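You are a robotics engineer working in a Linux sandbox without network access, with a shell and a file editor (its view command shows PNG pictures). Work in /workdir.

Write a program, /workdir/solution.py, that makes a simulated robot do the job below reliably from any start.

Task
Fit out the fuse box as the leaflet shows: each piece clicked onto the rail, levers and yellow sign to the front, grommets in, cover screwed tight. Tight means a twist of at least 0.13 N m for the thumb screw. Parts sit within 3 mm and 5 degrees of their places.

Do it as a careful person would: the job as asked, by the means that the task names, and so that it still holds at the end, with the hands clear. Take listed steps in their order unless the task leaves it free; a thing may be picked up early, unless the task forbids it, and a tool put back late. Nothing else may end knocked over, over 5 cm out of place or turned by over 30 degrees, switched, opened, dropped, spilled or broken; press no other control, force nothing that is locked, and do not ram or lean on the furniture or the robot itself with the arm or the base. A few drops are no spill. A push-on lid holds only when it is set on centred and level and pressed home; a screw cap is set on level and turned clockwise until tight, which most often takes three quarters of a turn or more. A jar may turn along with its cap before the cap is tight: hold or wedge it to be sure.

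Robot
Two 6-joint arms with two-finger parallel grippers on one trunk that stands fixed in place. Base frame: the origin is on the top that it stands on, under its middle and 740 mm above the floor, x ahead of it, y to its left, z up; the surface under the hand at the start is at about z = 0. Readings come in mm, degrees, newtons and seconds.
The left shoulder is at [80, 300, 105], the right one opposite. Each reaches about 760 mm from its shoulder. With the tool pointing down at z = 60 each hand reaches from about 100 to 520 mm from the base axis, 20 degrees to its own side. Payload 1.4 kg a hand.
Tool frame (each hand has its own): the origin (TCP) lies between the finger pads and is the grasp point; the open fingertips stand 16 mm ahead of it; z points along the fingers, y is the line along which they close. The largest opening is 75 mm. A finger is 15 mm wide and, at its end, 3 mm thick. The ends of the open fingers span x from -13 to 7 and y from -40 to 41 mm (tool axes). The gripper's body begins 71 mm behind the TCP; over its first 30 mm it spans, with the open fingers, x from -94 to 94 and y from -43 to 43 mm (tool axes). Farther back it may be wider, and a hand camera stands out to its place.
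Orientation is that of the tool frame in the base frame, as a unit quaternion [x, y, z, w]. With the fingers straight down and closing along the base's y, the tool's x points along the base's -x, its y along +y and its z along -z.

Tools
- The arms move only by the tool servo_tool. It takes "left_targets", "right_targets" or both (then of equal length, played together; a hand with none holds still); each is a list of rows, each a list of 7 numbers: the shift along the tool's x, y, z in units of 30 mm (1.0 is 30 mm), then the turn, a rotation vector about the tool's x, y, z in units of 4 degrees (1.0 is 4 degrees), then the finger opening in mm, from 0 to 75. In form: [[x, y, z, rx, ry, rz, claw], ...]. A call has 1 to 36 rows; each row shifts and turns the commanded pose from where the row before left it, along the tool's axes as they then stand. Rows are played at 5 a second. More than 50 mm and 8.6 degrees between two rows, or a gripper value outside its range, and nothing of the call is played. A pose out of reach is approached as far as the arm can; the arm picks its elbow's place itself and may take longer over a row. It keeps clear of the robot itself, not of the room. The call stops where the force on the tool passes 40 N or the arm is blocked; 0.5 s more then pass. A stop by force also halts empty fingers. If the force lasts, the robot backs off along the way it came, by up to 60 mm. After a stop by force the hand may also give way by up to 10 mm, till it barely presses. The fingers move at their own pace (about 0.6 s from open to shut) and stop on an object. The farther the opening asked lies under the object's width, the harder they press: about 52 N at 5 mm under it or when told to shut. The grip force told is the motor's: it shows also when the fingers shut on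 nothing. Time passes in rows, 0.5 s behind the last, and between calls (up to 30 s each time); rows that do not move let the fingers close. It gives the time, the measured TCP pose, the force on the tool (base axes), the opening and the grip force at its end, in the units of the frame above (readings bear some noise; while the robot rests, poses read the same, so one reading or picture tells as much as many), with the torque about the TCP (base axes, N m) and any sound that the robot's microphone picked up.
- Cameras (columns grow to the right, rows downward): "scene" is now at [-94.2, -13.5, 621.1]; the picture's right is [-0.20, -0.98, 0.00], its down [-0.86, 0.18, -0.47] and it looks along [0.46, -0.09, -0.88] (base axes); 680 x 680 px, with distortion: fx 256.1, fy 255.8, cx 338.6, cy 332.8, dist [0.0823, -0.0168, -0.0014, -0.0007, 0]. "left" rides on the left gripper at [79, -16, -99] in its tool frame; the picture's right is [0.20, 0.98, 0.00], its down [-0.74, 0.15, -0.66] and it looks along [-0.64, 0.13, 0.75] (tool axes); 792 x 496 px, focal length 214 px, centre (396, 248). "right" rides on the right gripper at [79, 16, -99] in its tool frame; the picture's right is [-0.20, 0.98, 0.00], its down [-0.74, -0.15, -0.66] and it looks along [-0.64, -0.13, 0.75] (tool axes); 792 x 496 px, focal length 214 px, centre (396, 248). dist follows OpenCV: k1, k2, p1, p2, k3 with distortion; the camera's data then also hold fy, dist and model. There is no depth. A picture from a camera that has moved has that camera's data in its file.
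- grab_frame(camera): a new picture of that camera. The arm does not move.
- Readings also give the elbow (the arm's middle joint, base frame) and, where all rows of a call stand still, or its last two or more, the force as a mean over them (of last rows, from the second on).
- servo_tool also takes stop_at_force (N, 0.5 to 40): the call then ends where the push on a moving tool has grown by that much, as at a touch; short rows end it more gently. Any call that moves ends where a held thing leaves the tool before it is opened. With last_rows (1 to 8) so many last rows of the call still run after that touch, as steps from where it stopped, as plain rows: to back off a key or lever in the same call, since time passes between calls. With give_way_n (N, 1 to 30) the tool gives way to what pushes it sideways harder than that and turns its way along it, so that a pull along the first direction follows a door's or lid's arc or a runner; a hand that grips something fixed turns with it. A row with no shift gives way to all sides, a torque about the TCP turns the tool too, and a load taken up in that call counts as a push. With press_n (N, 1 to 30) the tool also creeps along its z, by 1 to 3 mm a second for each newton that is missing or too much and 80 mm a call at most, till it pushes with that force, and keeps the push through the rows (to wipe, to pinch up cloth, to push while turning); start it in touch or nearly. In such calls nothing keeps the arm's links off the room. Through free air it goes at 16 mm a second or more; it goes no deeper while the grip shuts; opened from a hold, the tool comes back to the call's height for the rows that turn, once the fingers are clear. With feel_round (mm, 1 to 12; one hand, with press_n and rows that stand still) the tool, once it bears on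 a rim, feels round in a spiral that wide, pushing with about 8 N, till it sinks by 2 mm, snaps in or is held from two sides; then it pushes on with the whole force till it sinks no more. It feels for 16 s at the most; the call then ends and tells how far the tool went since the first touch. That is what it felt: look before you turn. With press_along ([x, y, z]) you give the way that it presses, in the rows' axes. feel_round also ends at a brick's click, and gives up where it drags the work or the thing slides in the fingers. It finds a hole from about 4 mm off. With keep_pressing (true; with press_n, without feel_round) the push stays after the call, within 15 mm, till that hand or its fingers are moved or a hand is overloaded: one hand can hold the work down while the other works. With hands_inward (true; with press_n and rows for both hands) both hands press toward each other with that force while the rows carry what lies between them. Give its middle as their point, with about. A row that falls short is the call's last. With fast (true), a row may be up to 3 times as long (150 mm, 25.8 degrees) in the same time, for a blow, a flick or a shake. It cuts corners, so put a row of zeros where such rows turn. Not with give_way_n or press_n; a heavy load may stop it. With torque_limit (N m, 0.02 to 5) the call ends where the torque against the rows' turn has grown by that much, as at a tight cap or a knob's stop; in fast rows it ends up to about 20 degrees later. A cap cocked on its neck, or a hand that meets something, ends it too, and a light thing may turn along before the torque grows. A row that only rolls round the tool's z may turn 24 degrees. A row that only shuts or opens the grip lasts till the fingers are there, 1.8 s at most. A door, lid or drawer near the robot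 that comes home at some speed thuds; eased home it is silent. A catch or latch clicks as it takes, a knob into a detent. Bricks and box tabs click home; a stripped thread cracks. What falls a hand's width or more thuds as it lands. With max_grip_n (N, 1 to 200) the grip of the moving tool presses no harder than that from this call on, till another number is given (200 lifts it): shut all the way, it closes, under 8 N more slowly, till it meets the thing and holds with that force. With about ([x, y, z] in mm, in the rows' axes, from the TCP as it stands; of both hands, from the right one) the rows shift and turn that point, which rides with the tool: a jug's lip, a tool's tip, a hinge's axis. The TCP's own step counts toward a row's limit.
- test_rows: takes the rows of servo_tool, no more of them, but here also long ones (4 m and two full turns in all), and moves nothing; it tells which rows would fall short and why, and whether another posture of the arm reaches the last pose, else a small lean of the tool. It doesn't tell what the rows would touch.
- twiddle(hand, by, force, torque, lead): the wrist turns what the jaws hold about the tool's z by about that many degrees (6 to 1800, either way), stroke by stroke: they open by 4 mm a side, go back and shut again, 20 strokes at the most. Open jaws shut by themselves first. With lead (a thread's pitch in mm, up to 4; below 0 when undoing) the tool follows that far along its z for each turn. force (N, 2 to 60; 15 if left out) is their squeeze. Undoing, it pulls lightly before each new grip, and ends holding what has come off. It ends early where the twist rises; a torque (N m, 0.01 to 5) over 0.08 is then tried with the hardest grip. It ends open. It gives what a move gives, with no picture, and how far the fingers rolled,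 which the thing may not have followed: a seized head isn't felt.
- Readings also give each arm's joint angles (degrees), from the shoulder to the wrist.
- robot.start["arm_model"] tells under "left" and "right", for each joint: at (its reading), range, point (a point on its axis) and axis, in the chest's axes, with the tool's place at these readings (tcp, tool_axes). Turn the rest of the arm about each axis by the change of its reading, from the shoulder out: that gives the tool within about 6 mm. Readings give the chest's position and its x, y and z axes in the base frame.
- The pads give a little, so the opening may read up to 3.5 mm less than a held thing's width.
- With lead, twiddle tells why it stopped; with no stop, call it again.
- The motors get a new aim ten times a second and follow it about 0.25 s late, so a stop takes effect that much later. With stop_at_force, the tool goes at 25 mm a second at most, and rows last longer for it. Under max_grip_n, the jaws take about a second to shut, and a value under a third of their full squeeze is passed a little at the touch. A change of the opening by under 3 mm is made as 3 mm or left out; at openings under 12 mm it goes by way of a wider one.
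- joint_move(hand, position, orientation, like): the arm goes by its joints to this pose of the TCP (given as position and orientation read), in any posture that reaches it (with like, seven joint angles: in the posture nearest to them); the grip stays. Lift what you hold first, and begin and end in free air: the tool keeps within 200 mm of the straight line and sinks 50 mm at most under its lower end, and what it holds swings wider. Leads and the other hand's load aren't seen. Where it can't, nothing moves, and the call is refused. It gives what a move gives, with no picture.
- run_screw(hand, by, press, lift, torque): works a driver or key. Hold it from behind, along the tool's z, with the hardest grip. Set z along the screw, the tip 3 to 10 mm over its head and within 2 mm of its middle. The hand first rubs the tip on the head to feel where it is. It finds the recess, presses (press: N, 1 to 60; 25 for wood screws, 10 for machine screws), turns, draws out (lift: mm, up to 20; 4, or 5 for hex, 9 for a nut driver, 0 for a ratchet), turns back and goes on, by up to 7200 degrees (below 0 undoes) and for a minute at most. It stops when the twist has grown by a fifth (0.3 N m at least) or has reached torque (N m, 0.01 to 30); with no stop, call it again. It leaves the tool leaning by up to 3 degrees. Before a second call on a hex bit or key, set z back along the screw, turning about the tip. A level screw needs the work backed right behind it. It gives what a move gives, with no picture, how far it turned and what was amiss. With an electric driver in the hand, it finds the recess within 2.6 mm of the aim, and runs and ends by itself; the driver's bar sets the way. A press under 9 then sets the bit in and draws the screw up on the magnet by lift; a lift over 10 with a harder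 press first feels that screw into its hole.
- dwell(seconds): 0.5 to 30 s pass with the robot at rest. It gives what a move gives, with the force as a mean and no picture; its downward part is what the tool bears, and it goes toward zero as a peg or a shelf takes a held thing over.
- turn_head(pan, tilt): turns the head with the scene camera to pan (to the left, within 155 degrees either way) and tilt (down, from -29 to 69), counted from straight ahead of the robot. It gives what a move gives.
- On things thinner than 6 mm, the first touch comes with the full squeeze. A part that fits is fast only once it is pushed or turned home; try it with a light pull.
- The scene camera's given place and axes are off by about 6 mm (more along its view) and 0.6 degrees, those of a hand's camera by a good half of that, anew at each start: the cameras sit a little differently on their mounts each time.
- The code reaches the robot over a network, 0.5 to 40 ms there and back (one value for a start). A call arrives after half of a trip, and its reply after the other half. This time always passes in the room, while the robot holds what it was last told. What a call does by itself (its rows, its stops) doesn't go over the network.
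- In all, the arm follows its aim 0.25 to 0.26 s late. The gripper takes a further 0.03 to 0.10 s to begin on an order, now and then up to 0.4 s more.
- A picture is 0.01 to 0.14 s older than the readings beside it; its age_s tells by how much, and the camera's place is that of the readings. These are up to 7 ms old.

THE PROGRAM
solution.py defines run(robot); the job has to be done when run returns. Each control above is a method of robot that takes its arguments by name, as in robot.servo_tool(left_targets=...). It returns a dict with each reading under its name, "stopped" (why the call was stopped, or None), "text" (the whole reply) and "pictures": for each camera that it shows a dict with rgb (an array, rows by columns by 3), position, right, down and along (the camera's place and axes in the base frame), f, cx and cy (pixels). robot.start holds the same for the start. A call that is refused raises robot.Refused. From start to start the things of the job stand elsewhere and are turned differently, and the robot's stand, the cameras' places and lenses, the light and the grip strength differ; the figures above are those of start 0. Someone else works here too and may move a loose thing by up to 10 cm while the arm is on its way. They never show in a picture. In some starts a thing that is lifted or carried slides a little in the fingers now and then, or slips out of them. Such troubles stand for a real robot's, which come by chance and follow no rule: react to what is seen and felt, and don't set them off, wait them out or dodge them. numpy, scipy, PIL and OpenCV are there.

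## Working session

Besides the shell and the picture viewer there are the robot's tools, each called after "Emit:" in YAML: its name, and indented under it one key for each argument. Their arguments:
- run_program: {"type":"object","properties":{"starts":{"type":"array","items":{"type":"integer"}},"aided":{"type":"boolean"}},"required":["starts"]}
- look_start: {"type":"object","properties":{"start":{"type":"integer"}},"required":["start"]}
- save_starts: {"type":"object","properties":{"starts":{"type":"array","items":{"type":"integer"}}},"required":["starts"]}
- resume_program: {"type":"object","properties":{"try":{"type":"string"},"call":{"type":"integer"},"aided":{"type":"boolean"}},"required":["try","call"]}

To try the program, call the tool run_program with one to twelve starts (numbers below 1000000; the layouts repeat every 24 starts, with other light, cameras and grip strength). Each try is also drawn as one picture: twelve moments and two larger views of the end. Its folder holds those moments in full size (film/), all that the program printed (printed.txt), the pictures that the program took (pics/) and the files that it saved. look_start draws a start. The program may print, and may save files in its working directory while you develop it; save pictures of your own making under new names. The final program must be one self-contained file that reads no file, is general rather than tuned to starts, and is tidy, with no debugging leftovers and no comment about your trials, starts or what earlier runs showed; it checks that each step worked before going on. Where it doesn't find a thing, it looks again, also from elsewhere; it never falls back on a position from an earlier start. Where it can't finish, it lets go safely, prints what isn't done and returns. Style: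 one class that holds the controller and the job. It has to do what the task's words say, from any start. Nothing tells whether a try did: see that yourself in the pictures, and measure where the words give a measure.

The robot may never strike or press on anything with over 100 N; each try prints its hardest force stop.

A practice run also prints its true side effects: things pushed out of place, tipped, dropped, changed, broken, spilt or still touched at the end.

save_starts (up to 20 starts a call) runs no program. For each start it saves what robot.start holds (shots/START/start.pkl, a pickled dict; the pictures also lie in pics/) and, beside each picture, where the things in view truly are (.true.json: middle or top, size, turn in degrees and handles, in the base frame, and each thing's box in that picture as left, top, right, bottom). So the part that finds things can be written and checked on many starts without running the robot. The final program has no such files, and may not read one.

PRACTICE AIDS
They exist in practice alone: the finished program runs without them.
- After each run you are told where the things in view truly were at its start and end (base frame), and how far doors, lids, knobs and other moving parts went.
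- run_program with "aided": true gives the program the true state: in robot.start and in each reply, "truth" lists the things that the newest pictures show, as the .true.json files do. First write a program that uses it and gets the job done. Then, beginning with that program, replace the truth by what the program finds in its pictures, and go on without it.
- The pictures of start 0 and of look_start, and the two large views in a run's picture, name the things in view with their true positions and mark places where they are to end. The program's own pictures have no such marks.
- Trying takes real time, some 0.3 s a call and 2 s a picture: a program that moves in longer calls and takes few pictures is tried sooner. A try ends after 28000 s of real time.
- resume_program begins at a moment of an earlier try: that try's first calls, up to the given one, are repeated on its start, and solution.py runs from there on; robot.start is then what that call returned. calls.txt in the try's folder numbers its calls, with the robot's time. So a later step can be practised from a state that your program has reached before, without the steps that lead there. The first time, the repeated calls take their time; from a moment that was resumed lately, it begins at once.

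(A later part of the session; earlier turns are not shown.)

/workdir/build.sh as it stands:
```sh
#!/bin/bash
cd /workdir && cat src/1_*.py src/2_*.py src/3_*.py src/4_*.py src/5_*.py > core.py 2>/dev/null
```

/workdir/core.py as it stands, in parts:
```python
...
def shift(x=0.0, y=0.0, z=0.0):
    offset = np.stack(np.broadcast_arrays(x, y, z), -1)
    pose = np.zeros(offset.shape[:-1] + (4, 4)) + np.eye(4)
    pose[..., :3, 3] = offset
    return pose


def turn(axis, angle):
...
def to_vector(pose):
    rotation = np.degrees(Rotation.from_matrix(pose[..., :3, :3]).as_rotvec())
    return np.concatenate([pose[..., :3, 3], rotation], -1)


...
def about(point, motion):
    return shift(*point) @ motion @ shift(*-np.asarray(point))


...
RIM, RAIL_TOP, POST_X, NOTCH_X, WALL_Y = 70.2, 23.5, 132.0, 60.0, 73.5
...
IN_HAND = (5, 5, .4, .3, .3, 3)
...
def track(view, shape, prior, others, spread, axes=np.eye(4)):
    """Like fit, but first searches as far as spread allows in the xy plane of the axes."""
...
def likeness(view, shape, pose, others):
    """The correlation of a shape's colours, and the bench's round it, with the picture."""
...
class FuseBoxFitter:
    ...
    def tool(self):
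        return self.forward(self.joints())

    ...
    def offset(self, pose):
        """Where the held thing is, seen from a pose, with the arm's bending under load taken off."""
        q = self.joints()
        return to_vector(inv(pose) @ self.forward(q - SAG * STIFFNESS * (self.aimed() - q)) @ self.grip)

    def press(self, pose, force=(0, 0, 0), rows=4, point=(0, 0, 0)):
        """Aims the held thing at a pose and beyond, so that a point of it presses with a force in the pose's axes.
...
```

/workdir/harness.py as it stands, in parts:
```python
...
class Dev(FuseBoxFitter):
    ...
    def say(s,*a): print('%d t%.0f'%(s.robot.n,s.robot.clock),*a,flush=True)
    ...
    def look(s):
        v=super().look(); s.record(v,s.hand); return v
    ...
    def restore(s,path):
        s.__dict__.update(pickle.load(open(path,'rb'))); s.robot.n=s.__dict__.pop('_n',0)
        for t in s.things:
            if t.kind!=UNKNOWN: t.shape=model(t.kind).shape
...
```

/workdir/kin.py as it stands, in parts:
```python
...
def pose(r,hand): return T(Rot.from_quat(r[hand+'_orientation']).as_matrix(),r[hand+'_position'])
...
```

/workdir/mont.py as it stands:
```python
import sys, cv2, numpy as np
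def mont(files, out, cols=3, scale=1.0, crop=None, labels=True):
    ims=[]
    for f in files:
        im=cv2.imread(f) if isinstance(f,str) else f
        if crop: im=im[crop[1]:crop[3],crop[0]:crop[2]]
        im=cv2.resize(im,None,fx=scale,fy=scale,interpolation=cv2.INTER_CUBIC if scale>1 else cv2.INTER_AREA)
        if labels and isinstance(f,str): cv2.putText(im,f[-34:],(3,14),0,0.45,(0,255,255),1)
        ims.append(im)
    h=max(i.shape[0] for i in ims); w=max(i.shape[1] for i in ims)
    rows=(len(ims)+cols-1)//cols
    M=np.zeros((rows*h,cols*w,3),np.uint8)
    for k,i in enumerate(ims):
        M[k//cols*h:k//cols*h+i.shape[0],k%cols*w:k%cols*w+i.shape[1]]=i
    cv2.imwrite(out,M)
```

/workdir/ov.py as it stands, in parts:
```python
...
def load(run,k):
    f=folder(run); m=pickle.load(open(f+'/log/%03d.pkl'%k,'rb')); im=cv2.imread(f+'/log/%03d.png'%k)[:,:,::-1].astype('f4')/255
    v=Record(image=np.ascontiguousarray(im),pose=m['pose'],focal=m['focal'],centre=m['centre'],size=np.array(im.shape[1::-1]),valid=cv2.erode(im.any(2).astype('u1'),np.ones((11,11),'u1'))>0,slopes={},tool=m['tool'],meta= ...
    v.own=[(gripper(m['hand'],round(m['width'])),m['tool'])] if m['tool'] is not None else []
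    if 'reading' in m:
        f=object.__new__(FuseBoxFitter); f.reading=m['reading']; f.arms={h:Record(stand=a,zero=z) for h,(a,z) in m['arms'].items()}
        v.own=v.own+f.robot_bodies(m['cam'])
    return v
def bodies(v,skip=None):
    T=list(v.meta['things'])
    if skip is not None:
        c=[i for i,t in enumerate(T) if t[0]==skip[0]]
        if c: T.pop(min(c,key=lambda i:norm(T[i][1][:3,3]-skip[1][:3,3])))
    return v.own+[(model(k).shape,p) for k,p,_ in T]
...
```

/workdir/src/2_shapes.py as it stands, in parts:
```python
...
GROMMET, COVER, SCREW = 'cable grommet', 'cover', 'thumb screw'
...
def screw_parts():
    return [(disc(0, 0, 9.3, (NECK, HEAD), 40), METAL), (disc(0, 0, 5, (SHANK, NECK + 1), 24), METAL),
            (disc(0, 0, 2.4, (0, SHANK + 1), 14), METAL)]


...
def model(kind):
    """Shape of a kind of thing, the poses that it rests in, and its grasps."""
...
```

Emit:
resume_program:
  try: "024_start1"
  call: 598
  aided: true

```text
start 1: the program ran to its end; ended at 1743 s after 418 calls; force stops 0; side effects: none; picture: runs/032_start1/film.png
truly, at the start (base frame, mm): cable grommet middle [290.0, -65.0, 13.0], turned -117.0 degrees; cable grommet middle [394.0, -54.0, 13.0], turned -104.0 degrees; fuse box cover middle [273.0, 69.0, 10.0], turned 3.0 degrees; isolator middle [338.0, 661.0, 18.0], turned -94.0 degrees; trip switch middle [462.0, 697.0, 18.0], turned 58.0 degrees; cooker trip middle [223.0, 728.0, 9.0], turned 6.0 degrees; ring trip middle [422.0, 546.0, 9.0], turned -6.0 degrees; heater trip middle [95.0, 520.0, 9.0], turned -138.0 degrees; shed trip middle [74.0, 659.0, 9.0], turned -124.0 degrees; lighting trip middle [163.0, 855.0, 9.0], turned -72.0 degrees; lighting trip middle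 [303.0, 766.0, 9.0], turned -164.0 degrees; blanking piece middle [268.0, 558.0, 31.0], turned 71.0 degrees; thumb screw middle [220.0, -63.0, 19.0], turned -90.0 degrees; thumb screw middle [220.0, -117.0, 19.0], turned -90.0 degrees; leaflet middle [579.0, 400.0, 133.0], turned -90.0 degrees
truly, at the end (base frame, mm): fuse box cover middle [286.0, 350.0, 80.0], turned -90.0 degrees; isolator middle [285.0, 269.0, 55.0], turned -90.0 degrees; trip switch middle [285.0, 305.0, 55.0], turned -90.0 degrees; cooker trip middle [285.0, 332.0, 55.0], turned -90.0 degrees; ring trip middle [285.0, 350.0, 55.0], turned -90.0 degrees; heater trip middle [285.0, 368.0, 55.0], turned -90.0 degrees; thumb screw middle [285.0, 218.0, 79.0], turned -154.0 degrees
0, 218.0, 83.0], -117.0, 0)] F [-2.1, -1.4, 0.4] 0.05
905 t1480 stroke  [([285.0, 482.0, 79.0], -73.0, 0), ([285.0, 218.0, 83.0], -117.0, 0)] F [0.2, -0.8, 1.0] -0.03
912 t1501 stroke  [([285.0, 482.0, 79.0], 51.0, 0), ([285.0, 218.0, 83.0], -117.0, 0)] F [2.3, 1.0, 0.1] 0.02
   [918] STOP stopped in row 9 (left hand): the torque grew by the amount asked; the commanded pose is now the measured one
919 t1516 stroke  [([285.0, 482.0, 79.0], 2.0, 0), ([285.0, 218.0, 83.0], -117.0, 0)] F [0.9, 0.8, 0.7] -0.05
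927 t1525 twists [0.18, 0.2, 0.2, 0.17] lag -2.589991437288049
   [928] STOP stopped in row 3 (left hand): the torque grew by the amount asked; the commanded pose is now the measured one
929 t1527 stroke  [([285.0, 482.0, 79.0], -15.0, 0), ([285.0, 218.0, 83.0], -117.0, 0)] F [1.1, 1.2, 0.7] -0.07
938 t1536 twists [0.13, 0.25, 0.29, 0.26] lag -3.522492575897715
940 t1538 arc 240
948 t1558 stroke  [([285.0, 482.0, 79.0], -19.0, 0), ([285.0, 218.0, 83.0], 6.0, 0)] F [-0.2, -0.3, 1.2] 0.05
954 t1577 stroke  [([285.0, 482.0, 79.0], -19.0, 0), ([285.0, 218.0, 82.0], 129.0, 0)] F [-1.4, -2.4, 2.1] 0.05
959 t1595 stroke  [([285.0, 482.0, 79.0], -19.0, 0), ([285.0, 218.0, 82.0], -107.0, 0)] F [0.8, -0.1, 2.4] 0.01
964 t1613 stroke  [([285.0, 482.0, 79.0], -19.0, 0), ([285.0, 218.0, 81.0], 17.0, 0)] F [-0.1, -2.1, 2.7] 0.09
969 t1631 stroke  [([285.0, 482.0, 79.0], -19.0, 0), ([285.0, 218.0, 81.0], 140.0, 0)] F [0.2, -1.6, 2.1] 0.05
974 t1649 stroke  [([285.0, 482.0, 79.0], -19.0, 0), ([285.0, 218.0, 80.0], -95.0, 0)] F [1.6, -1.9, 2.5] 0.03
979 t1668 stroke  [([285.0, 482.0, 79.0], -19.0, 0), ([285.0, 218.0, 80.0], 29.0, 0)] F [-1.1, -0.7, 2.1] 0.01
984 t1686 stroke  [([285.0, 482.0, 79.0], -19.0, 0), ([285.0, 218.0, 79.0], 154.0, 0)] F [-0.4, 0.8, 2.9] 0.05
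989 t1704 stroke  [([285.0, 482.0, 79.0], -19.0, 0), ([285.0, 218.0, 79.0], -82.0, 0)] F [3.3, -1.3, 3.3] 0.07
   [993] STOP stopped in row 9 (left hand): the torque grew by the amount asked; the commanded pose is now the measured one
994 t1716 stroke  [([285.0, 482.0, 79.0], -19.0, 0), ([285.0, 218.0, 79.0], -135.0, 0)] F [0.2, 0.0, 0.1] -0.06
1001 t1725 twists [0.1, 0.16, 0.17, 0.21] lag -2.8709720319167076
   [1002] STOP stopped in row 4 (left hand): the torque grew by the amount asked; the commanded pose is now the measured one
1003 t1727 stroke  [([285.0, 482.0, 79.0], -19.0, 0), ([285.0, 218.0, 79.0], -151.0, 0)] F [0.5, 1.0, 0.7] -0.07
1011 t1735 twists [0.23, 0.19, 0.33, 0.16] lag -2.9157257850836658
```

```bash
cd /workdir && sed -n 1,62p runs/032_start1/printed.txt | cut -c1-150
```

```text
598 t1047 plan thumb screw left cost 5.5 lean 0 w 18.6 final 0.1s
598 t1047 plan thumb screw left cost 5.9 lean 0 w 18.6 final 0.1s
598 t1047 plan thumb screw left cost 5.5 lean 0 w 18.6 final 0.1s
600 t1052 #99 see thumb screw True 0.57 moved [-2.6  0.8  0.2  0.  -0.   0.2] facing 0.0 TRUE [220.0, -63.0, 19.0] y-90 t0 err [ 5.1  4.8 -0.3]
606 t1063 #100 grip 0.45 n31 [-1.2  0.1 -1.4  0.  -0.2 -0. ] w 17.6
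609 t1066 over [-0.8  0.1 14.8] [([286.0, 483.0, 95.0], 12.0, 11)] F [0.4, -1.1, 0.8] 0.02
610 t1068 touch [-1.2  1.6  9.3]  F [0.8, 2.0, 1.1] 0.01
611 t1069 hook [5.3 2.1 5.7]  F [2.6, 0.1, 1.5] -0.05
613 t1070 level [4.9 2.1 5.8] [([283.0, 484.0, 86.0], 12.0, 1)] F [-0.3, -0.6, 3.7] -0.03
614 t1072 stir [1.1 6.  5.8]  F [2.6, 2.7, 1.2] 0.01
615 t1073 stir [1.8 3.5 4.1]  F [-0.7, 1.6, 2.0] 0.12
616 t1075 stir [3.3 2.  3.5]  F [-1.9, 2.4, -1.0] -0.02
617 t1076 stir [1.8 2.3 4.2]  F [2.3, -2.5, 1.3] 0.03
618 t1077 stir [2.  2.7 4. ]  F [3.9, 1.4, 1.8] 0.0
619 t1079 stir [3.3 2.8 3.4]  F [-4.5, -0.3, 0.2] 0.01
620 t1080 stir [2.2 2.4 3.4]  F [0.2, 5.3, 1.6] -0.05
621 t1081 stir [2.6 3.  3.8]  F [-2.8, -7.3, -0.3] 0.08
623 t1083 down [1.6 2.6 3.6] [([285.0, 482.0, 83.0], 13.0, 0)] F [-1.9, -2.9, 2.2] -0.04
625 t1084 pull [2.4 1.4 6.5] [([285.0, 482.0, 86.0], 12.0, 1)] F [-1.0, -1.0, -2.0] -0.04
627 t1086 #105 grip 0.39 n27 [ 0.   0.  -0.   0.  -0.1  0. ] w 17.6
634 t1092 over [ 1.8  0.6 14.8] [([288.0, 478.0, 94.0], 13.0, 9)] F [-1.5, -0.1, -1.1] -0.01
635 t1093 touch [2.6 1.1 9.2]  F [1.5, 1.1, 0.4] -0.03
636 t1094 hook [ 0.6 -0.2  8.1]  F [-2.9, 2.6, 1.0] 0.0
638 t1096 level [ 0.7 -0.1  5.8] [([287.0, 479.0, 86.0], 13.0, 0)] F [2.4, 3.9, 1.9] 0.01
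639 t1097 stir [2.1 2.1 5.7]  F [5.7, 5.9, 3.2] 0.02
640 t1098 stir [ 4.1 -2.6  5.9]  F [-0.5, -0.2, 3.4] 0.01
641 t1100 stir [ 0.7 -0.4  5.5]  F [-0.7, 4.9, 1.5] -0.04
642 t1101 stir [ 3.8 -0.3  4.9]  F [5.1, -0.7, 1.1] 0.07
643 t1103 stir [3.7 0.1 3.9]  F [6.5, 1.6, 2.7] -0.02
644 t1104 stir [4.6 0.1 3.5]  F [-4.5, 0.9, 0.6] -0.04
645 t1105 stir [ 3.6 -0.1  3.2]  F [-1.4, 1.6, -1.1] 0.03
646 t1107 stir [3.4 0.5 4. ]  F [-1.9, -3.7, 1.8] 0.04
648 t1108 down [ 2.8 -0.2  3.5] [([285.0, 482.0, 83.0], 14.0, 0)] F [1.1, 0.9, 4.9] 0.02
650 t1109 pull [ 2.3 -1.1  6.6] [([286.0, 481.0, 86.0], 14.0, 1)] F [1.2, 1.1, -0.9] -0.01
652 t1111 #110 grip 0.46 n32 [ 0.8  0.  -0.7 -0.  -0.9  0. ] w 17.6
656 t1115 over [ 0.1 -1.  15.3] [([286.0, 478.0, 93.0], 12.0, 10)] F [0.0, 0.2, 0.4] 0.04
657 t1116 touch [ 1.3  0.7 10.1]  F [-1.5, -0.3, 0.1] -0.02
658 t1117 hook [2.6 3.7 7.9]  F [2.7, 3.6, 1.3] -0.03
660 t1119 level [2.3 4.5 7.3] [([283.0, 480.0, 86.0], 13.0, 1)] F [-0.5, 0.7, 0.1] 0.0
661 t1120 stir [2.3 4.1 6.9]  F [1.9, 4.3, 3.8] 0.0
662 t1121 stir [ 3.6 -1.6  7.2]  F [-2.2, -1.7, 2.2] 0.04
663 t1123 stir [0.4 0.5 7. ]  F [-4.1, 2.0, 0.2] 0.05
664 t1124 stir [2.9 0.3 5.4]  F [2.8, -2.5, 2.9] 0.0
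665 t1126 stir [2.9 0.8 5.6]  F [4.6, 0.6, 1.6] 0.02
666 t1127 stir [4.3 0.8 4.7]  F [-6.7, -0.4, 0.3] 0.02
667 t1128 stir [3.4 0.3 4.8]  F [-2.1, 2.1, -2.1] -0.02
668 t1130 stir [4.1 1.1 5.2]  F [-2.1, -4.9, 1.1] 0.01
670 t1131 down [3.1 0.4 5.1] [([285.0, 482.0, 83.0], 13.0, 0)] F [-0.4, 0.4, 3.7] -0.02
672 t1132 pull [ 1.3 -0.4  9.5] [([287.0, 480.0, 88.0], 13.0, 1)] F [0.0, -1.2, -2.3] 0.02
674 t1134 #115 grip 0.52 n35 [ 0.6  0.1 -0.5 -0.  -1.7  0. ] w 17.6
681 t1140 over [ 1.  1. 16.] [([290.0, 482.0, 94.0], 13.0, 11)] F [-0.9, -2.2, -1.3] 0.05
682 t1141 touch [1.5 2.4 7.5]  F [1.0, 1.3, 0.4] -0.03
683 t1142 hook [ 2.5 -0.4  7.4]  F [-3.1, -3.3, -0.4] 0.0
685 t1144 level [ 3.4 -1.   7.4] [([287.0, 483.0, 86.0], 13.0, 1)] F [0.2, 0.4, 2.5] 0.0
686 t1145 stir [3.1 1.8 7.3]  F [2.8, 2.7, 2.8] 0.02
687 t1147 stir [3.4 0.5 7.4]  F [-3.5, -1.9, 2.8] -0.01
688 t1148 stir [0.8 0.5 7.1]  F [-3.6, 2.3, 1.6] 0.02
689 t1149 stir [3.3 0.6 5.8]  F [2.5, -3.2, 1.2] 0.0
690 t1151 stir [3.5 1.  5.8]  F [5.1, 0.2, 1.6] -0.02
691 t1152 stir [4.8 1.1 5.1]  F [-6.2, -0.3, -0.2] 0.02
692 t1153 stir [3.6 0.8 5.3]  F [1.3, 3.1, 0.9] 0.02
693 t1155 stir [4.  1.3 5.9]  F [-1.0, -3.6, -0.5] 0.01
```

View /workdir/runs/032_start1/film.png

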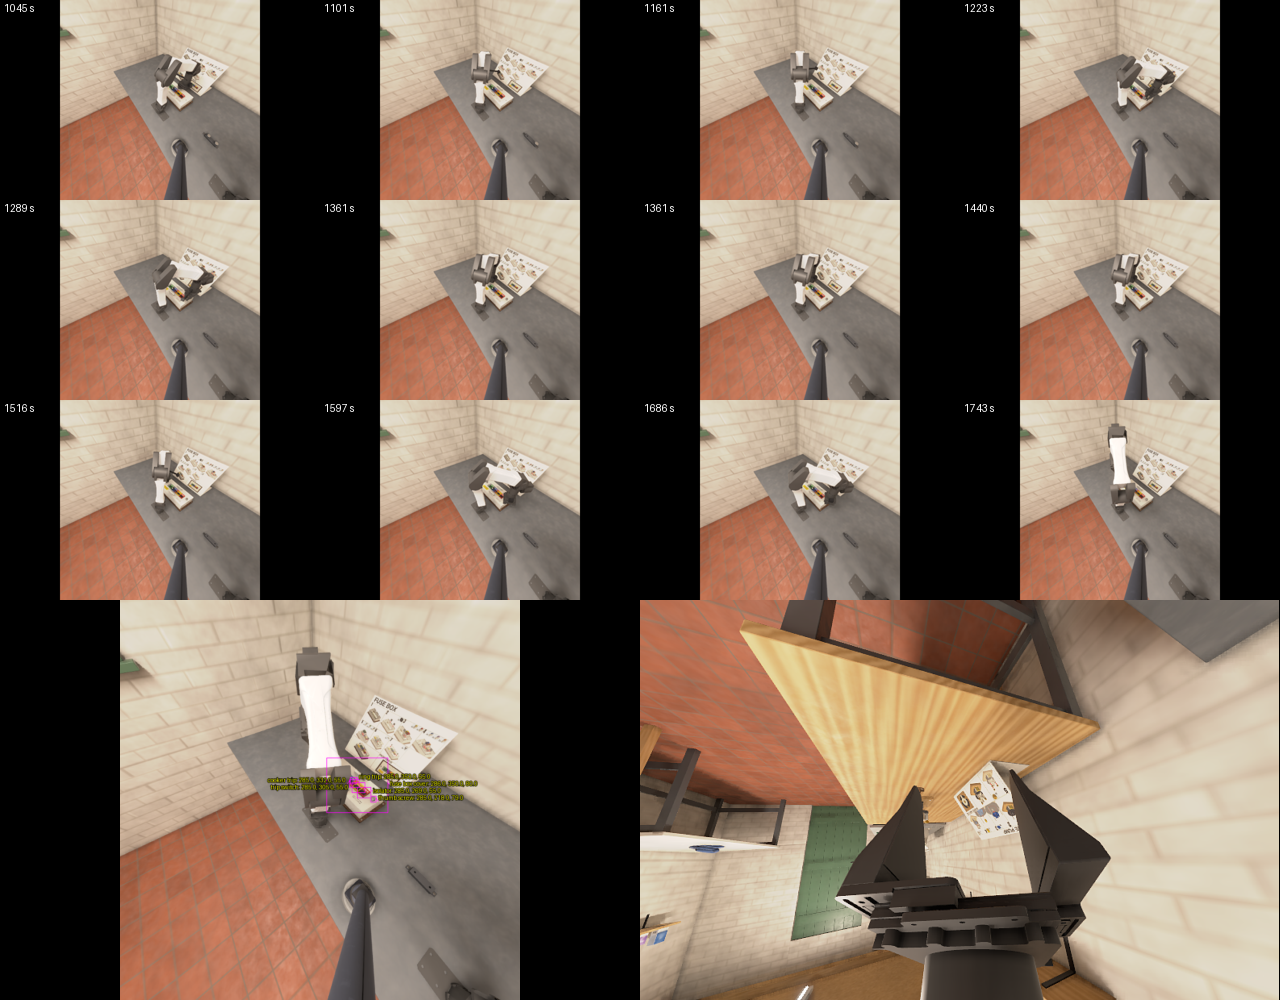

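```bash
cd /workdir && grep -E "down|pull|CHECK|level|arc|plan" runs/032_start1/printed.txt | sed -n 13,60p | cut -c1-170; grep stroke runs/032_start1/printed.txt | head -4 | cut -c1-150; grep -n "side" runs/027_start1/printed.txt | cut -c1-150;  sed -n 1,16p runs/027_start1/printed.txt | cut -c1-150
```

```text
685 t1144 level [ 3.4 -1.   7.4] [([287.0, 483.0, 86.0], 13.0, 1)] F [0.2, 0.4, 2.5] 0.0
695 t1156 down [3.6 1.1 5.5] [([285.0, 482.0, 83.0], 14.0, 0)] F [-1.2, 0.1, 4.1] 0.0
697 t1157 pull [ 0.5 -0.3 10.4] [([287.0, 480.0, 88.0], 14.0, 1)] F [-0.3, -1.7, -2.4] -0.01
710 t1169 level [6.3 1.6 6.9] [([283.0, 483.0, 86.0], 14.0, 0)] F [1.5, 2.2, 4.7] -0.04
720 t1181 down [3.8 1.  4.6] [([285.0, 482.0, 83.0], 15.0, 0)] F [1.1, 2.1, 4.6] -0.03
722 t1182 pull [4.4 0.5 4.7] [([285.0, 482.0, 84.0], 15.0, 0)] F [-0.9, 0.3, -1.8] -0.03
725 t1187 plan thumb screw left cost 5.8 lean 0 w 18.6 final 0.1s
744 t1211 level [-0.3 -1.2  7.3] [([285.0, 482.0, 83.0], 20.0, 0), ([287.0, 217.0, 86.0], -124.0, 1)] F [1.2, -1.0, 4.2] -0.04
754 t1223 down [-1.6  0.3  5.1] [([285.0, 482.0, 83.0], 20.0, 0), ([285.0, 218.0, 83.0], -125.0, 0)] F [-1.7, 0.0, 3.8] 0.03
756 t1225 pull [-2.2 -0.3  9.1] [([285.0, 482.0, 83.0], 20.0, 0), ([285.0, 218.0, 87.0], -125.0, 0)] F [-0.2, -0.1, -2.8] -0.05
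769 t1236 level [-1.9  1.   6.4] [([285.0, 482.0, 83.0], 18.0, 0), ([289.0, 217.0, 84.0], -124.0, 28)] F [-2.4, 0.4, -0.1] 0.05
779 t1249 down [0.2 1.1 4.9] [([285.0, 482.0, 83.0], 18.0, 0), ([291.0, 218.0, 83.0], -124.0, 28)] F [-1.5, 0.6, 3.2] 0.03
781 t1250 pull [-1.3  0.7  9.9] [([285.0, 482.0, 83.0], 18.0, 0), ([290.0, 218.0, 88.0], -124.0, 28)] F [0.2, -0.5, -0.6] 0.01
790 t1259 level [ 0.2  0.9 13.2] [([285.0, 482.0, 83.0], 18.0, 0), ([288.0, 221.0, 88.0], -124.0, 25)] F [-0.4, 0.3, 4.7] -0.01
803 t1270 level [-2.8  0.7 14.4] [([285.0, 482.0, 83.0], 18.0, 0), ([286.0, 219.0, 89.0], -125.0, 25)] F [2.0, 0.6, 6.9] 0.04
814 t1281 level [ 2.8 -1.   7.9] [([285.0, 482.0, 83.0], 18.0, 0), ([291.0, 218.0, 83.0], -125.0, 24)] F [0.1, 0.2, 3.6] -0.05
824 t1293 down [ 3.1 -0.7  8.1] [([285.0, 482.0, 83.0], 18.0, 0), ([290.0, 218.0, 83.0], -125.0, 24)] F [2.1, -1.1, 5.9] -0.03
826 t1294 pull [ 0.8 -1.1 13.9] [([285.0, 482.0, 83.0], 18.0, 0), ([288.0, 219.0, 89.0], -125.0, 24)] F [0.2, -0.8, -1.2] -0.01
839 t1306 level [-7.2  0.8 10.2] [([285.0, 482.0, 83.0], 18.0, 0), ([285.0, 218.0, 83.0], -121.0, 0)] F [-1.2, -0.8, 2.4] -0.03
849 t1318 down [-7.5  0.  10.2] [([285.0, 482.0, 83.0], 18.0, 0), ([285.0, 218.0, 83.0], -120.0, 0)] F [-2.6, 0.8, 7.6] 0.0
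851 t1320 pull [-5.7  0.1 11.4] [([285.0, 482.0, 83.0], 18.0, 0), ([285.0, 218.0, 85.0], -120.0, 0)] F [-1.6, 0.9, -2.7] -0.01
854 t1324 CHECKPOINT stood call 854
854 t1324 arc 240
940 t1538 arc 240
860 t1342 stroke  [([285.0, 482.0, 83.0], 141.0, 0), ([285.0, 218.0, 83.0], -117.0, 0)] F [1.6, 0.5, 1.7] 0.02
866 t1361 stroke  [([285.0, 482.0, 82.0], -94.0, 0), ([285.0, 218.0, 83.0], -117.0, 0)] F [1.8, 0.4, 1.7] 0.02
873 t1383 stroke  [([285.0, 482.0, 82.0], 31.0, 0), ([285.0, 218.0, 83.0], -117.0, 0)] F [2.3, 0.7, 2.8] 0.07
879 t1402 stroke  [([285.0, 482.0, 81.0], 155.0, 0), ([285.0, 218.0, 83.0], -117.0, 0)] F [1.2, -0.1, 1.7] 0.06
2:628 t1080 side 0 [-0.8  0.1  8.2  0.7  0.9  0.1] lag [-0.8 -0.7 -6. ] F [1.3, 0.5, 4.6] w 17.6
4:630 t1081 side 1 [-1.   0.5  8.3  0.8  0.9  0.1] lag [-5.1 -3.  -6.5] F [0.5, 0.6, 5.9] w 17.6
6:632 t1082 side 2 [-1.3  0.5  8.3  1.   1.1  0.1] lag [-9.1 -4.9 -6.9] F [2.0, 1.3, 5.3] w 17.6
8:634 t1084 side 3 [-1.4  0.   8.4  0.7  0.9  0. ] lag [-13.   -7.2  -7.3] F [1.5, 2.2, 5.7] w 17.6
10:636 t1085 side 4 [-0.6 -1.8  6.3  0.2  0.9  0. ] lag [-15.9  -8.1  -5.5] F [0.0, 3.8, 1.1] w 17.6
12:637 t1085 CHECKPOINT side call 637
627 t1078 start [-0.9  0.2  8.  -0.1  0.3  0.9] lag [-0.8 -1.1 -9.2] F [1.0, 0.2, 7.0] w 17.6
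628 t1080 side 0 [-0.8  0.1  8.2  0.7  0.9  0.1] lag [-0.8 -0.7 -6. ] F [1.3, 0.5, 4.6] w 17.6
629 t1080  [([286.0, 351.0, 80.0], -90.0, 0), ([287.0, 220.0, 86.0], 157.0, 1)] T [-0.01, 0.06, -0.03]
630 t1081 side 1 [-1.   0.5  8.3  0.8  0.9  0.1] lag [-5.1 -3.  -6.5] F [0.5, 0.6, 5.9] w 17.6
631 t1081  [([286.0, 351.0, 80.0], -90.0, 0), ([287.0, 220.0, 86.0], 157.0, 1)] T [0.04, -0.07, 0.03]
632 t1082 side 2 [-1.3  0.5  8.3  1.   1.1  0.1] lag [-9.1 -4.9 -6.9] F [2.0, 1.3, 5.3] w 17.6
633 t1082  [([286.0, 351.0, 80.0], -90.0, 0), ([287.0, 220.0, 86.0], 157.0, 1)] T [0.01, -0.13, -0.01]
634 t1084 side 3 [-1.4  0.   8.4  0.7  0.9  0. ] lag [-13.   -7.2  -7.3] F [1.5, 2.2, 5.7] w 17.6
635 t1084  [([286.0, 351.0, 80.0], -90.0, 0), ([286.0, 219.0, 86.0], 157.0, 0)] T [0.04, -0.11, -0.04]
636 t1085 side 4 [-0.6 -1.8  6.3  0.2  0.9  0. ] lag [-15.9  -8.1  -5.5] F [0.0, 3.8, 1.1] w 17.6
637 t1085  [([286.0, 351.0, 80.0], -90.0, 0), ([285.0, 218.0, 83.0], 157.0, 0)] T [0.13, -0.16, -0.09]
637 t1085 CHECKPOINT side call 637
638 t1087 turn [  0.4  -2.3   6.   -0.3   0.4 -28.8] lag [-2.3  0.  -7. ] F [-0.4, -0.3, 4.9] w 17.6
639 t1087 turn [([286.0, 351.0, 80.0], -90.0, 0), ([285.0, 218.0, 83.0], 128.0, 0)] T [-0.06, -0.34, 0.06]
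640 t1089 turn [ -0.1  -2.3   5.7  -0.4   0.6 -59.3] lag [-4.3  1.  -7.2] F [0.1, 0.7, 5.9] w 17.6
641 t1089 turn [([286.0, 351.0, 80.0], -90.0, 0), ([285.0, 218.0, 83.0], 98.0, 0)] T [-0.25, 0.0, 0.06]
```

```bash
cd /workdir && cat > solution.py <<'E'
import sys
sys.path.insert(0,'/workdir')
from harness import *
def run(robot):
    s=Dev(robot); s.restore('/workdir/runs/027_start1/state_side.pkl')
    def tr(tag):
        v=s.look(); T=[t for t in s.robot.truth if t['name'] in('thumb screw',) and t['centre'][2]>40]
        s.say(tag,[(t['centre'],t['yaw'],t['tilt']) for t in T],s.reading['left_ft_force'],s.offset(home)[:3]); return v
    try:
        place=shift(POST_X,0,RIM-7)
        home=s.box.pose@shift(.7,.6,-.5)@place@turn(Z,10)@shift(0,-1.5)
        for a in (0,10,20,35,50,75,100):
            s.press(home@shift(z=5.5),(0,0,-3))
            s.press(home@shift(z=5.5)@turn(Z,-a),(0,0,-3)); tr('turned %d'%a)
            s.press(home@shift(z=9)@turn(Z,-a),(0,0,3.5)); tr('pull')
            if s.offset(home)[2]<7.3:
                s.press(home@shift(z=9)@turn(Z,-a),(0,0,8)); tr('hard pull')
                if s.offset(home)[2]<7.6: break
                s.press(home@shift(z=8)@turn(Z,-a),(0,0,-1))
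            s.press(home@shift(z=5.5)@turn(Z,-a),(0,0,-3))
    except Exception: traceback.print_exc(file=sys.stdout)
E
```

```text
(no output)
```

Emit:
resume_program:
  try: "027_start1"
  call: 637
  aided: true

```text
start 1: the program ran to its end; ended at 1099 s after 16 calls; force stops 0; side effects: fb screw0 is still touched; picture: runs/033_start1/film.png
truly, at the start (base frame, mm): cable grommet middle [290.0, -65.0, 13.0], turned -117.0 degrees; cable grommet middle [394.0, -54.0, 13.0], turned -104.0 degrees; fuse box cover middle [273.0, 69.0, 10.0], turned 3.0 degrees; isolator middle [338.0, 661.0, 18.0], turned -94.0 degrees; trip switch middle [462.0, 697.0, 18.0], turned 58.0 degrees; cooker trip middle [223.0, 728.0, 9.0], turned 6.0 degrees; ring trip middle [422.0, 546.0, 9.0], turned -6.0 degrees; heater trip middle [95.0, 520.0, 9.0], turned -138.0 degrees; shed trip middle [74.0, 659.0, 9.0], turned -124.0 degrees; lighting trip middle [163.0, 855.0, 9.0], turned -72.0 degrees; lighting trip middle [303.0, 766.0, 9.0], turned -164.0 degrees; blanking piece middle [268.0, 558.0, 31.0], turned 71.0 degrees; thumb screw middle [220.0, -63.0, 19.0], turned -90.0 degrees; thumb screw middle [220.0, -117.0, 19.0], turned -90.0 degrees; leaflet middle [579.0, 400.0, 133.0], turned -90.0 degrees
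truly, at the end (base frame, mm): cable grommet middle [358.0, 290.0, 56.0], turned -90.0 degrees; fuse box cover middle [286.0, 351.0, 80.0], turned -90.0 degrees; isolator middle [285.0, 269.0, 55.0], turned -90.0 degrees; trip switch middle [285.0, 305.0, 55.0], turned -90.0 degrees; cooker trip middle [285.0, 332.0, 55.0], turned -90.0 degrees; ring trip middle [285.0, 350.0, 55.0], turned -90.0 degrees; heater trip middle [285.0, 368.0, 55.0], turned -90.0 degrees; shed trip middle [285.0, 386.0, 55.0], turned -90.0 degrees; lighting trip middle [285.0, 422.0, 55.0], turned -90.0 degrees; lighting trip middle [285.0, 404.0, 55.0], turned -90.0 degrees; blanking piece middle [285.0, 440.0, 51.0], turned 90.0 degrees; thumb screw middle [285.0, 218.0, 83.0], turned 147.0 degrees; thumb screw middle [220.0, -117.0, 19.0], turned -90.0 degrees; leaflet middle [579.0, 400.0, 133.0], turned -90.0 degrees
640 t1088 turned 0 [([285.0, 218.0, 83.0], 157.0, 0)] [0.4, -0.1, 5.5] [ 0.8 -0.1  5.6]
642 t1090 pull [([285.0, 218.0, 85.0], 157.0, 0)] [0.8, 0.4, -1.2] [ 0.7 -0.7  7.2]
644 t1091 hard pull [([286.0, 221.0, 93.0], 157.0, 1)] [-0.5, 0.7, -1.3] [-1.8  1.8 15.3]
649 t1097 turned 10 [([285.0, 218.0, 83.0], 148.0, 0)] [2.2, -1.0, 5.4] [ 0.9 -0.   6.1]
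651 t1098 pull [([285.0, 218.0, 83.0], 147.0, 0)] [0.0, 1.0, -6.4] [ 0.3 -0.8  6.4]
653 t1100 hard pull [([285.0, 218.0, 83.0], 147.0, 0)] [1.8, 1.8, -8.5] [ 1.3 -1.   6.2]
```

```bash
cd /workdir && awk '$1>=756 && $1<=792' runs/032_start1/printed.txt | cut -c1-170 | sed 's/(\[285.0, 482.0, 83.0\], [0-9.]*, 0), //'; grep "grip" runs/032_start1/printed.txt; python ov.py 32 100,105,110,115 auto
```

```text
756 t1225 pull [-2.2 -0.3  9.1] [([285.0, 218.0, 87.0], -125.0, 0)] F [-0.2, -0.1, -2.8] -0.05
758 t1226 #131 grip 0.70 n50 [-0.2  0.1  0.5  0.   0.4  0. ] w 17.6
765 t1232 over [ 1.2  1.6 15.3] [([284.0, 218.0, 93.0], -125.0, 10)] F [0.9, -0.9, 0.6] 0.02
766 t1234 touch [-1.   0.6  8. ]  F [1.9, 0.4, 0.9] 0.01
767 t1235 hook [-1.9  0.1  7.5]  F [3.8, 1.5, -0.2] -0.03
769 t1236 level [-1.9  1.   6.4] [([289.0, 217.0, 84.0], -124.0, 28)] F [-2.4, 0.4, -0.1] 0.05
770 t1238 stir [-2.4  0.2  6.5]  F [2.7, 1.3, 2.8] 0.05
771 t1239 stir [0.1 1.  5.4]  F [-4.1, -0.7, 0.2] 0.03
772 t1241 stir [-0.4  0.2  5.3]  F [-2.7, 3.0, 0.7] 0.04
773 t1242 stir [-0.4  1.   5.3]  F [3.4, -3.4, 2.2] -0.01
774 t1243 stir [-0.6  0.5  4.8]  F [2.0, 0.2, 0.2] -0.01
775 t1245 stir [-0.5  1.3  5.3]  F [-4.3, 1.0, 1.2] 0.01
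776 t1246 stir [0.7 1.  5.2]  F [-0.7, 5.3, 0.2] 0.04
777 t1247 stir [-0.6  1.1  5.4]  F [2.2, -3.8, 3.1] -0.05
779 t1249 down [0.2 1.1 4.9] [([291.0, 218.0, 83.0], -124.0, 28)] F [-1.5, 0.6, 3.2] 0.03
781 t1250 pull [-1.3  0.7  9.9] [([290.0, 218.0, 88.0], -124.0, 28)] F [0.2, -0.5, -0.6] 0.01
783 t1251 #136 grip 0.40 n26 [-3.8  0.1 -3.  -0.   1.5  0. ] w 17.2
786 t1255 over [-0.2 -0.3 15.1] [([287.0, 220.0, 90.0], -126.0, 28)] F [0.2, 0.4, 0.0] 0.04
787 t1256 touch [-0.9 -1.6 13.8]  F [1.5, -0.5, 3.6] -0.04
788 t1258 hook [-0.4 -0.7 13.9]  F [1.7, -1.1, 5.3] 0.02
790 t1259 level [ 0.2  0.9 13.2] [([288.0, 221.0, 88.0], -124.0, 25)] F [-0.4, 0.3, 4.7] -0.01
792 t1260 #139 grip 0.42 n27 [ 0.3  0.1 -0.7 -0.   1.1  0. ] w 17.2
606 t1063 #100 grip 0.45 n31 [-1.2  0.1 -1.4  0.  -0.2 -0. ] w 17.6
627 t1086 #105 grip 0.39 n27 [ 0.   0.  -0.   0.  -0.1  0. ] w 17.6
652 t1111 #110 grip 0.46 n32 [ 0.8  0.  -0.7 -0.  -0.9  0. ] w 17.6
674 t1134 #115 grip 0.52 n35 [ 0.6  0.1 -0.5 -0.  -1.7  0. ] w 17.6
699 t1159 #120 grip 0.44 n30 [-0.1  0.   0.7 -0.  -0.3  0. ] w 17.6
737 t1204 #126 grip 0.62 n44 [-0.2  0.1 -2.3  0.   0.6  0. ] w 17.6
758 t1226 #131 grip 0.70 n50 [-0.2  0.1  0.5  0.   0.4  0. ] w 17.6
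783 t1251 #136 grip 0.40 n26 [-3.8  0.1 -3.  -0.   1.5  0. ] w 17.2
792 t1260 #139 grip 0.42 n27 [ 0.3  0.1 -0.7 -0.   1.1  0. ] w 17.2
805 t1272 #142 grip 0.41 n26 [-0.5  0.1 -0.2 -0.   0.9  0. ] w 17.2
828 t1296 #147 grip 0.40 n25 [ 0.   0.   0.1 -0.   0.4  0. ] w 17.2
```

```bash
cd /workdir && python ov.py 32 100,126,131,136 330,170,470,260
```

```text
(no output)
```

View /workdir/v/a.png

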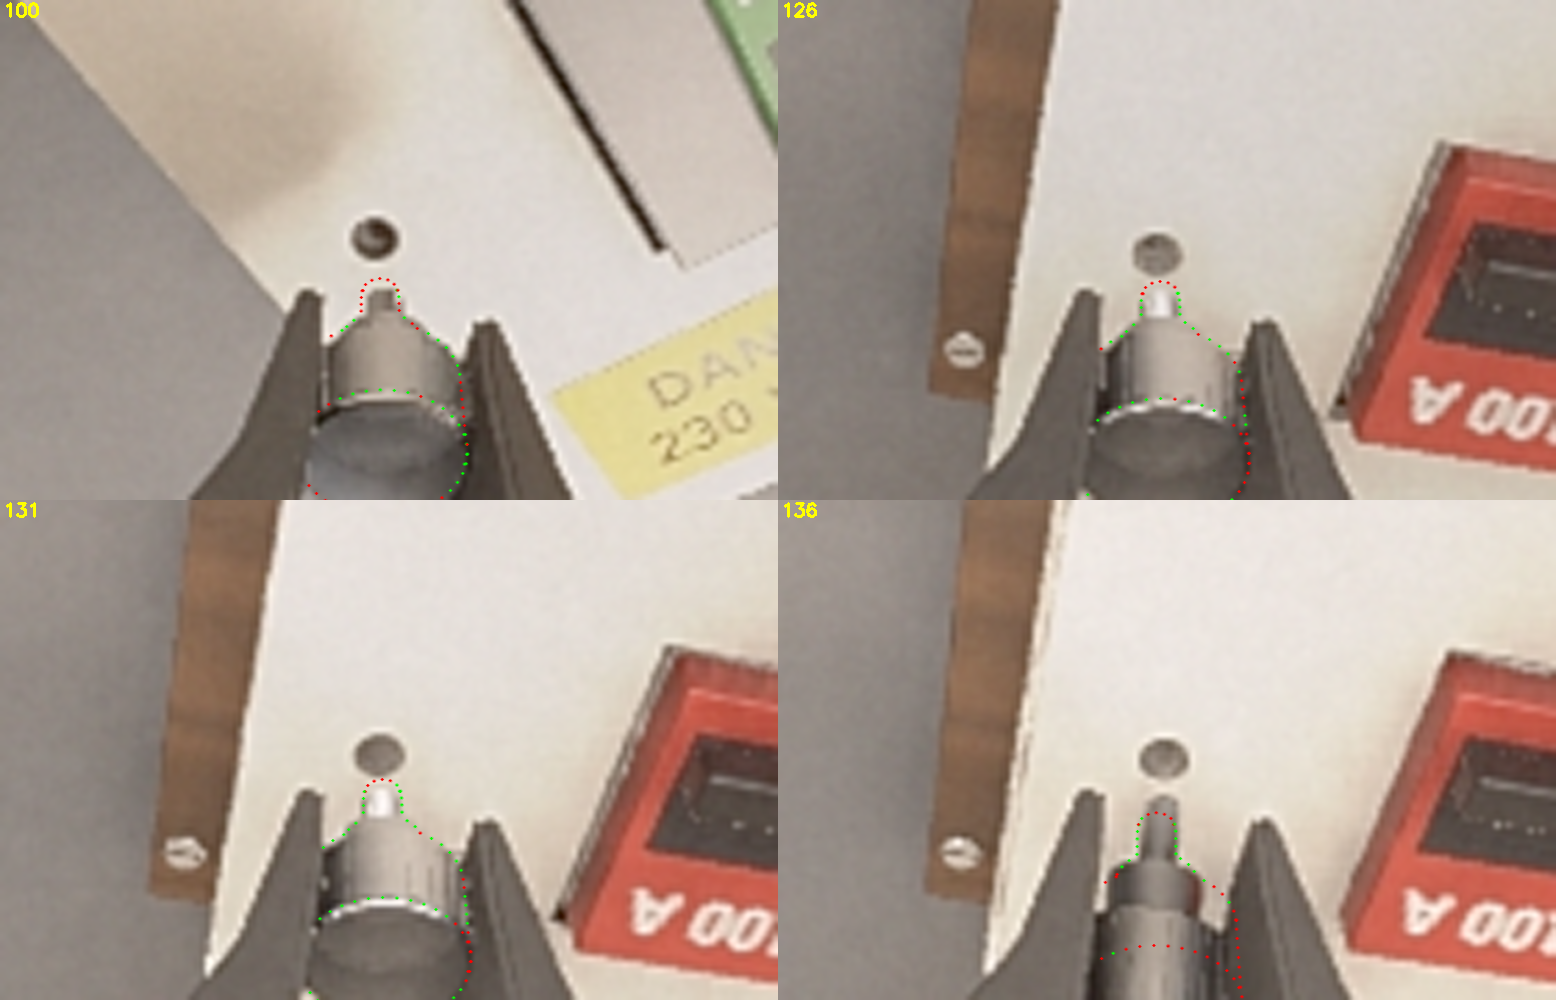

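```bash
cd /workdir && sed -i 's/(disc(0, 0, 2.4, (0, SHANK + 1), 14), METAL)/(disc(0, 0, 2.0, (0, SHANK + 1), 14), METAL)/' src/2_shapes.py && ./build.sh && cat > t_piv.py <<'E'
from ov import *
np.set_printoptions(precision=1,suppress=True,linewidth=200)
g=inv(model(SCREW).grasps[0].pose); sh=model(SCREW).shape
print(to_vector(g), [ (x.lean,to_vector(x.pose)[:3]) for x in model(SCREW).grasps[::2]])
for k in (100,105,110,115,120,126,131,136,139,142,147):
    v=load(32,k); pose=v.tool@g; o=bodies(v,(SCREW,pose)); out=[]
    for a in (-24,-12,0,12,24,36):
        p=v.tool@about((-1,0,7),turn(Y,a))@g
        f=track(v,sh,p,o,IN_HAND,v.tool@turn(X,90)); d=to_vector(inv(v.tool)@f.pose@inv(g))
        out.append('%3d:%.2f/%2d/%.2f'%(d[4],f.support,f.count,likeness(v,sh,f.pose,o)))
    print(k,' '.join(out))
E
python t_piv.py
```

```text
[  -2.5    0.    32.    -0.  -180.    -0. ] [(0, array([-2.5,  0. , 32. ])), (-15, array([-4. ,  0. , 32.5])), (-30, array([-4. ,  0. , 32.5])), (-45, array([-4. ,  0. , 31.5])), (-52, array([-5.5,  0. , 30.5])), (-60, array([-5.5,  0. , 29.5])), (-90, array([-5.,  0., 26.]))]
100 -23:0.37/19/-0.42 -12:0.31/15/-0.46   0:0.58/37/-0.47  11:0.46/32/-0.46  23:0.29/29/-0.11  35:0.25/26/-0.13
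105 -24:0.36/19/-0.43 -12:0.33/17/-0.46   0:0.56/36/-0.50  11:0.43/30/-0.43  23:0.29/29/-0.11  36:0.24/23/-0.23
110 -23:0.45/24/-0.44 -12:0.44/24/-0.47   0:0.53/34/-0.49  11:0.47/33/-0.43  23:0.33/34/-0.09  35:0.23/23/0.00
115 -23:0.39/21/-0.47 -11:0.37/19/-0.49   0:0.55/35/-0.52  11:0.45/31/-0.46  23:0.27/28/-0.12  36:0.34/30/-0.25
120 -23:0.37/21/-0.49 -11:0.37/20/-0.56   0:0.54/35/-0.60  10:0.33/23/-0.56  24:0.24/25/-0.13  35:0.28/28/-0.21
126 -23:0.48/25/-0.25 -11:0.48/25/-0.39   0:0.69/44/-0.52  11:0.45/32/-0.50  23:0.38/40/0.02  36:0.16/16/-0.06
131 -23:0.47/25/-0.23 -11:0.53/29/-0.39   1:0.69/44/-0.52  10:0.53/37/-0.52  23:0.31/33/0.04  35:0.31/30/-0.04
136 -23:0.35/17/0.05 -11:0.24/10/-0.47   1:0.29/16/-0.23  13:0.36/33/0.68  25:0.53/48/0.28  35:0.41/39/0.20
139 -23:0.24/11/-0.28 -11:0.25/11/-0.46   1:0.35/20/-0.22  13:0.39/32/0.67  25:0.48/43/0.30  34:0.46/44/0.21
142 -24:0.30/14/-0.28 -11:0.25/11/-0.44   2:0.35/20/-0.21  12:0.34/22/-0.10  25:0.47/43/0.30  35:0.35/33/0.08
147 -23:0.24/11/-0.36 -12:0.24/10/-0.48   1:0.32/18/-0.24  13:0.32/24/0.64  25:0.47/43/0.27  35:0.37/35/0.17
```

```bash
cd /workdir && df -h . | tail -1; du -sh runs runs/024_start1 runs/024_start1/*/ ; free -m | head -2; cat t_bench.py; grep -c . runs/024_start1/printed.txt; grep -E "id |stand" runs/024_start13/printed.txt | cut -c1-190 | head -50
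```

```text
/dev/vda        252G  3.7G   78G   5% /
1.7G	runs
               total        used        free      shared  buff/cache   available
Mem:            3984         332        3531          13         347        3651
import sys,time
from ov import *
np.set_printoptions(precision=1,suppress=True)
for run in sys.argv[1:]:
    V=[load(run,k) for k in range(1,7)]
    f=object.__new__(FuseBoxFitter); f.walls=[]; f.things=[]; t=time.time(); f.find_bench(V); t1=time.time(); f.find_box(V)
    print(run,to_vector(f.bench.pose)[5].round(),f.bench.reach,len(f.walls),[to_vector(t.pose)[[0,1,5]] for t in f.things],'%.1f %.1f'%(t1-t,time.time()-t1))
387
41 t71 #18 id [227.   40.7] 492 -> cover | cabl 0.44/83/0.34/0.4 cove 0.93/440/0.91/1.0
41 t71 #18 id [216.2 -34.1] 67 -> None | cabl 0.51/22/0.23/1.0
41 t71 #18 id [-18.5 298.4] 17 -> None | red  0.52/5/-0.73/0.9 cabl 0.81/22/0.93/1.0 scre 0.72/5/0.32/0.4
43 t81 #19 id [294.6 727.3] 324 -> blue heater trip | blue 0.93/252/0.90/1.0
43 t81 #19 id [113.7 735.6] 297 -> orange cooker trip | oran 0.83/250/0.84/1.0
43 t81 #19 id [143.2 610.7] 256 -> blanking piece | yell 0.59/24/0.84/1.0 blan 0.86/38/0.93/1.0 thum 0.41/17/0.39/0.7
43 t81 #19 id [389.3 836.9] 163 -> yellow trip switch | yell 0.96/290/0.89/1.0 thum 0.48/33/0.21/0.3
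43 t81 #19 id [210.9 847.9] 85 -> blanking piece | blan 0.89/192/0.86/1.0 thum 0.55/29/0.49/0.4
43 t81 #19 id [142.7 745.5] 14 -> None | thum 0.61/7/0.00/0.0 scre 0.50/12/-0.05/0.0
45 t96 #20 id [ 39.4 550.5] 361 -> blanking piece | blan 0.90/182/0.78/0.9 thum 0.47/43/0.40/0.4
45 t96 #20 id [284.2 650.1] 207 -> purple ring trip | purp 0.93/131/0.89/1.0
45 t96 #20 id [192.  586.2] 22 -> None | gree 0.81/96/0.89/0.0 scre 0.57/15/0.35/1.0
45 t96 #20 id [ 57.2 558.5] 18 -> None | thum 0.40/17/0.68/0.5
47 t106 #21 id [ 35.9 538.9] 475 -> black shed trip | blac 0.92/242/0.89/1.0
47 t106 #21 id [137.4 559.7] 197 -> green lighting trip | gree 0.95/250/0.94/1.0
47 t106 #21 id [399.9 592.5] 176 -> red isolator | red  0.93/283/0.88/1.0 blan 0.51/77/-0.09/0.2 oran 0.51/148/0.62/0.6 cabl 0.54/106/0.36/0.6 thum 0.57/29/0.38/0.3
49 t120 #22 id [218.5 -63.5] 316 -> None | 
49 t120 #22 id [353.2 -86.4] 221 -> cable grommet | cabl 0.72/181/0.84/0.9
49 t120 #22 id [297.8 -99.1] 198 -> cable grommet | cabl 0.80/173/0.87/1.0
49 t120 #22 id [ 203.6 -105.5] 69 -> None | thum 0.48/32/0.19/0.6
49 t120 #22 id [ 230.3 -121.7] 23 -> None | 
51 t136 #23 id [217.2 -72.5] 225 -> None | thum 0.48/32/0.51/0.4
51 t136 #23 id [ 212.1 -114.5] 88 -> thumb screw | thum 0.64/44/0.52/0.4
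51 t136 #23 id [ 229.3 -119.7] 68 -> None | 
53 t145 #24 id [ 221.  -114.1] 298 -> None | thum 0.80/39/0.02/0.0
53 t145 #24 id [217.2 -57.3] 153 -> None | thum 0.42/22/0.45/0.1
58 t164 #26 id [413.6 471. ] 267 -> green lighting trip | gree 0.84/250/0.88/1.0 thum 0.44/28/0.43/0.2
63 t186 #28 id [219.2 -61.7] 261 -> screw holder | thum 0.40/29/0.60/0.3 scre 0.42/90/0.53/0.9 scre 0.43/107/0.63/1.0
63 t186   stand 0.85/44/0.84
63 t186 #28 id [244.7 -91. ] 30 -> None | 
193 t372 #44 id [399.8 275. ] 178 -> None | cabl 0.74/165/0.55/1.0 thum 0.54/14/0.46/0.0
195 t378 #45 id [402.4 270.7] 198 -> cable grommet | cabl 0.70/103/0.59/1.0
198 t385 #46 id [401.4 267.8] 205 -> None | cabl 0.77/136/0.53/1.0
200 t391 #47 id [400.  275.7] 331 -> cable grommet | cabl 0.69/141/0.58/1.0 thum 0.45/10/0.36/0.0
203 t398 #48 id [407.3 270.4] 124 -> cable grommet | cabl 0.77/175/0.66/1.0 thum 0.46/19/0.31/0.0
206 t406 #49 id [400.5 274.1] 183 -> None | cabl 0.75/168/0.51/1.0
208 t412 #50 id [401.  276.2] 222 -> cable grommet | cabl 0.71/149/0.67/1.0 thum 1.00/14/0.46/0.0
211 t421 #51 id [403.9 269.4] 159 -> None | cabl 0.76/144/0.54/1.0
213 t428 #52 id [396.1 268.3] 231 -> None | cabl 0.62/111/0.26/1.0
213 t428 #52 id [478.8 295.3] 60 -> None | blan 0.61/41/0.49/0.6
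213 t428 #52 id [478.5 221.5] 38 -> None | cabl 0.57/53/0.18/0.0
213 t428 #52 id [505.4 162.1] 18 -> None | cabl 0.45/77/-0.49/0.6
215 t441 #53 id [400.5 276.2] 166 -> None | cabl 0.80/170/0.54/1.0
217 t446 #54 id [404.2 277.2] 200 -> cable grommet | cabl 0.75/169/0.64/1.0
```

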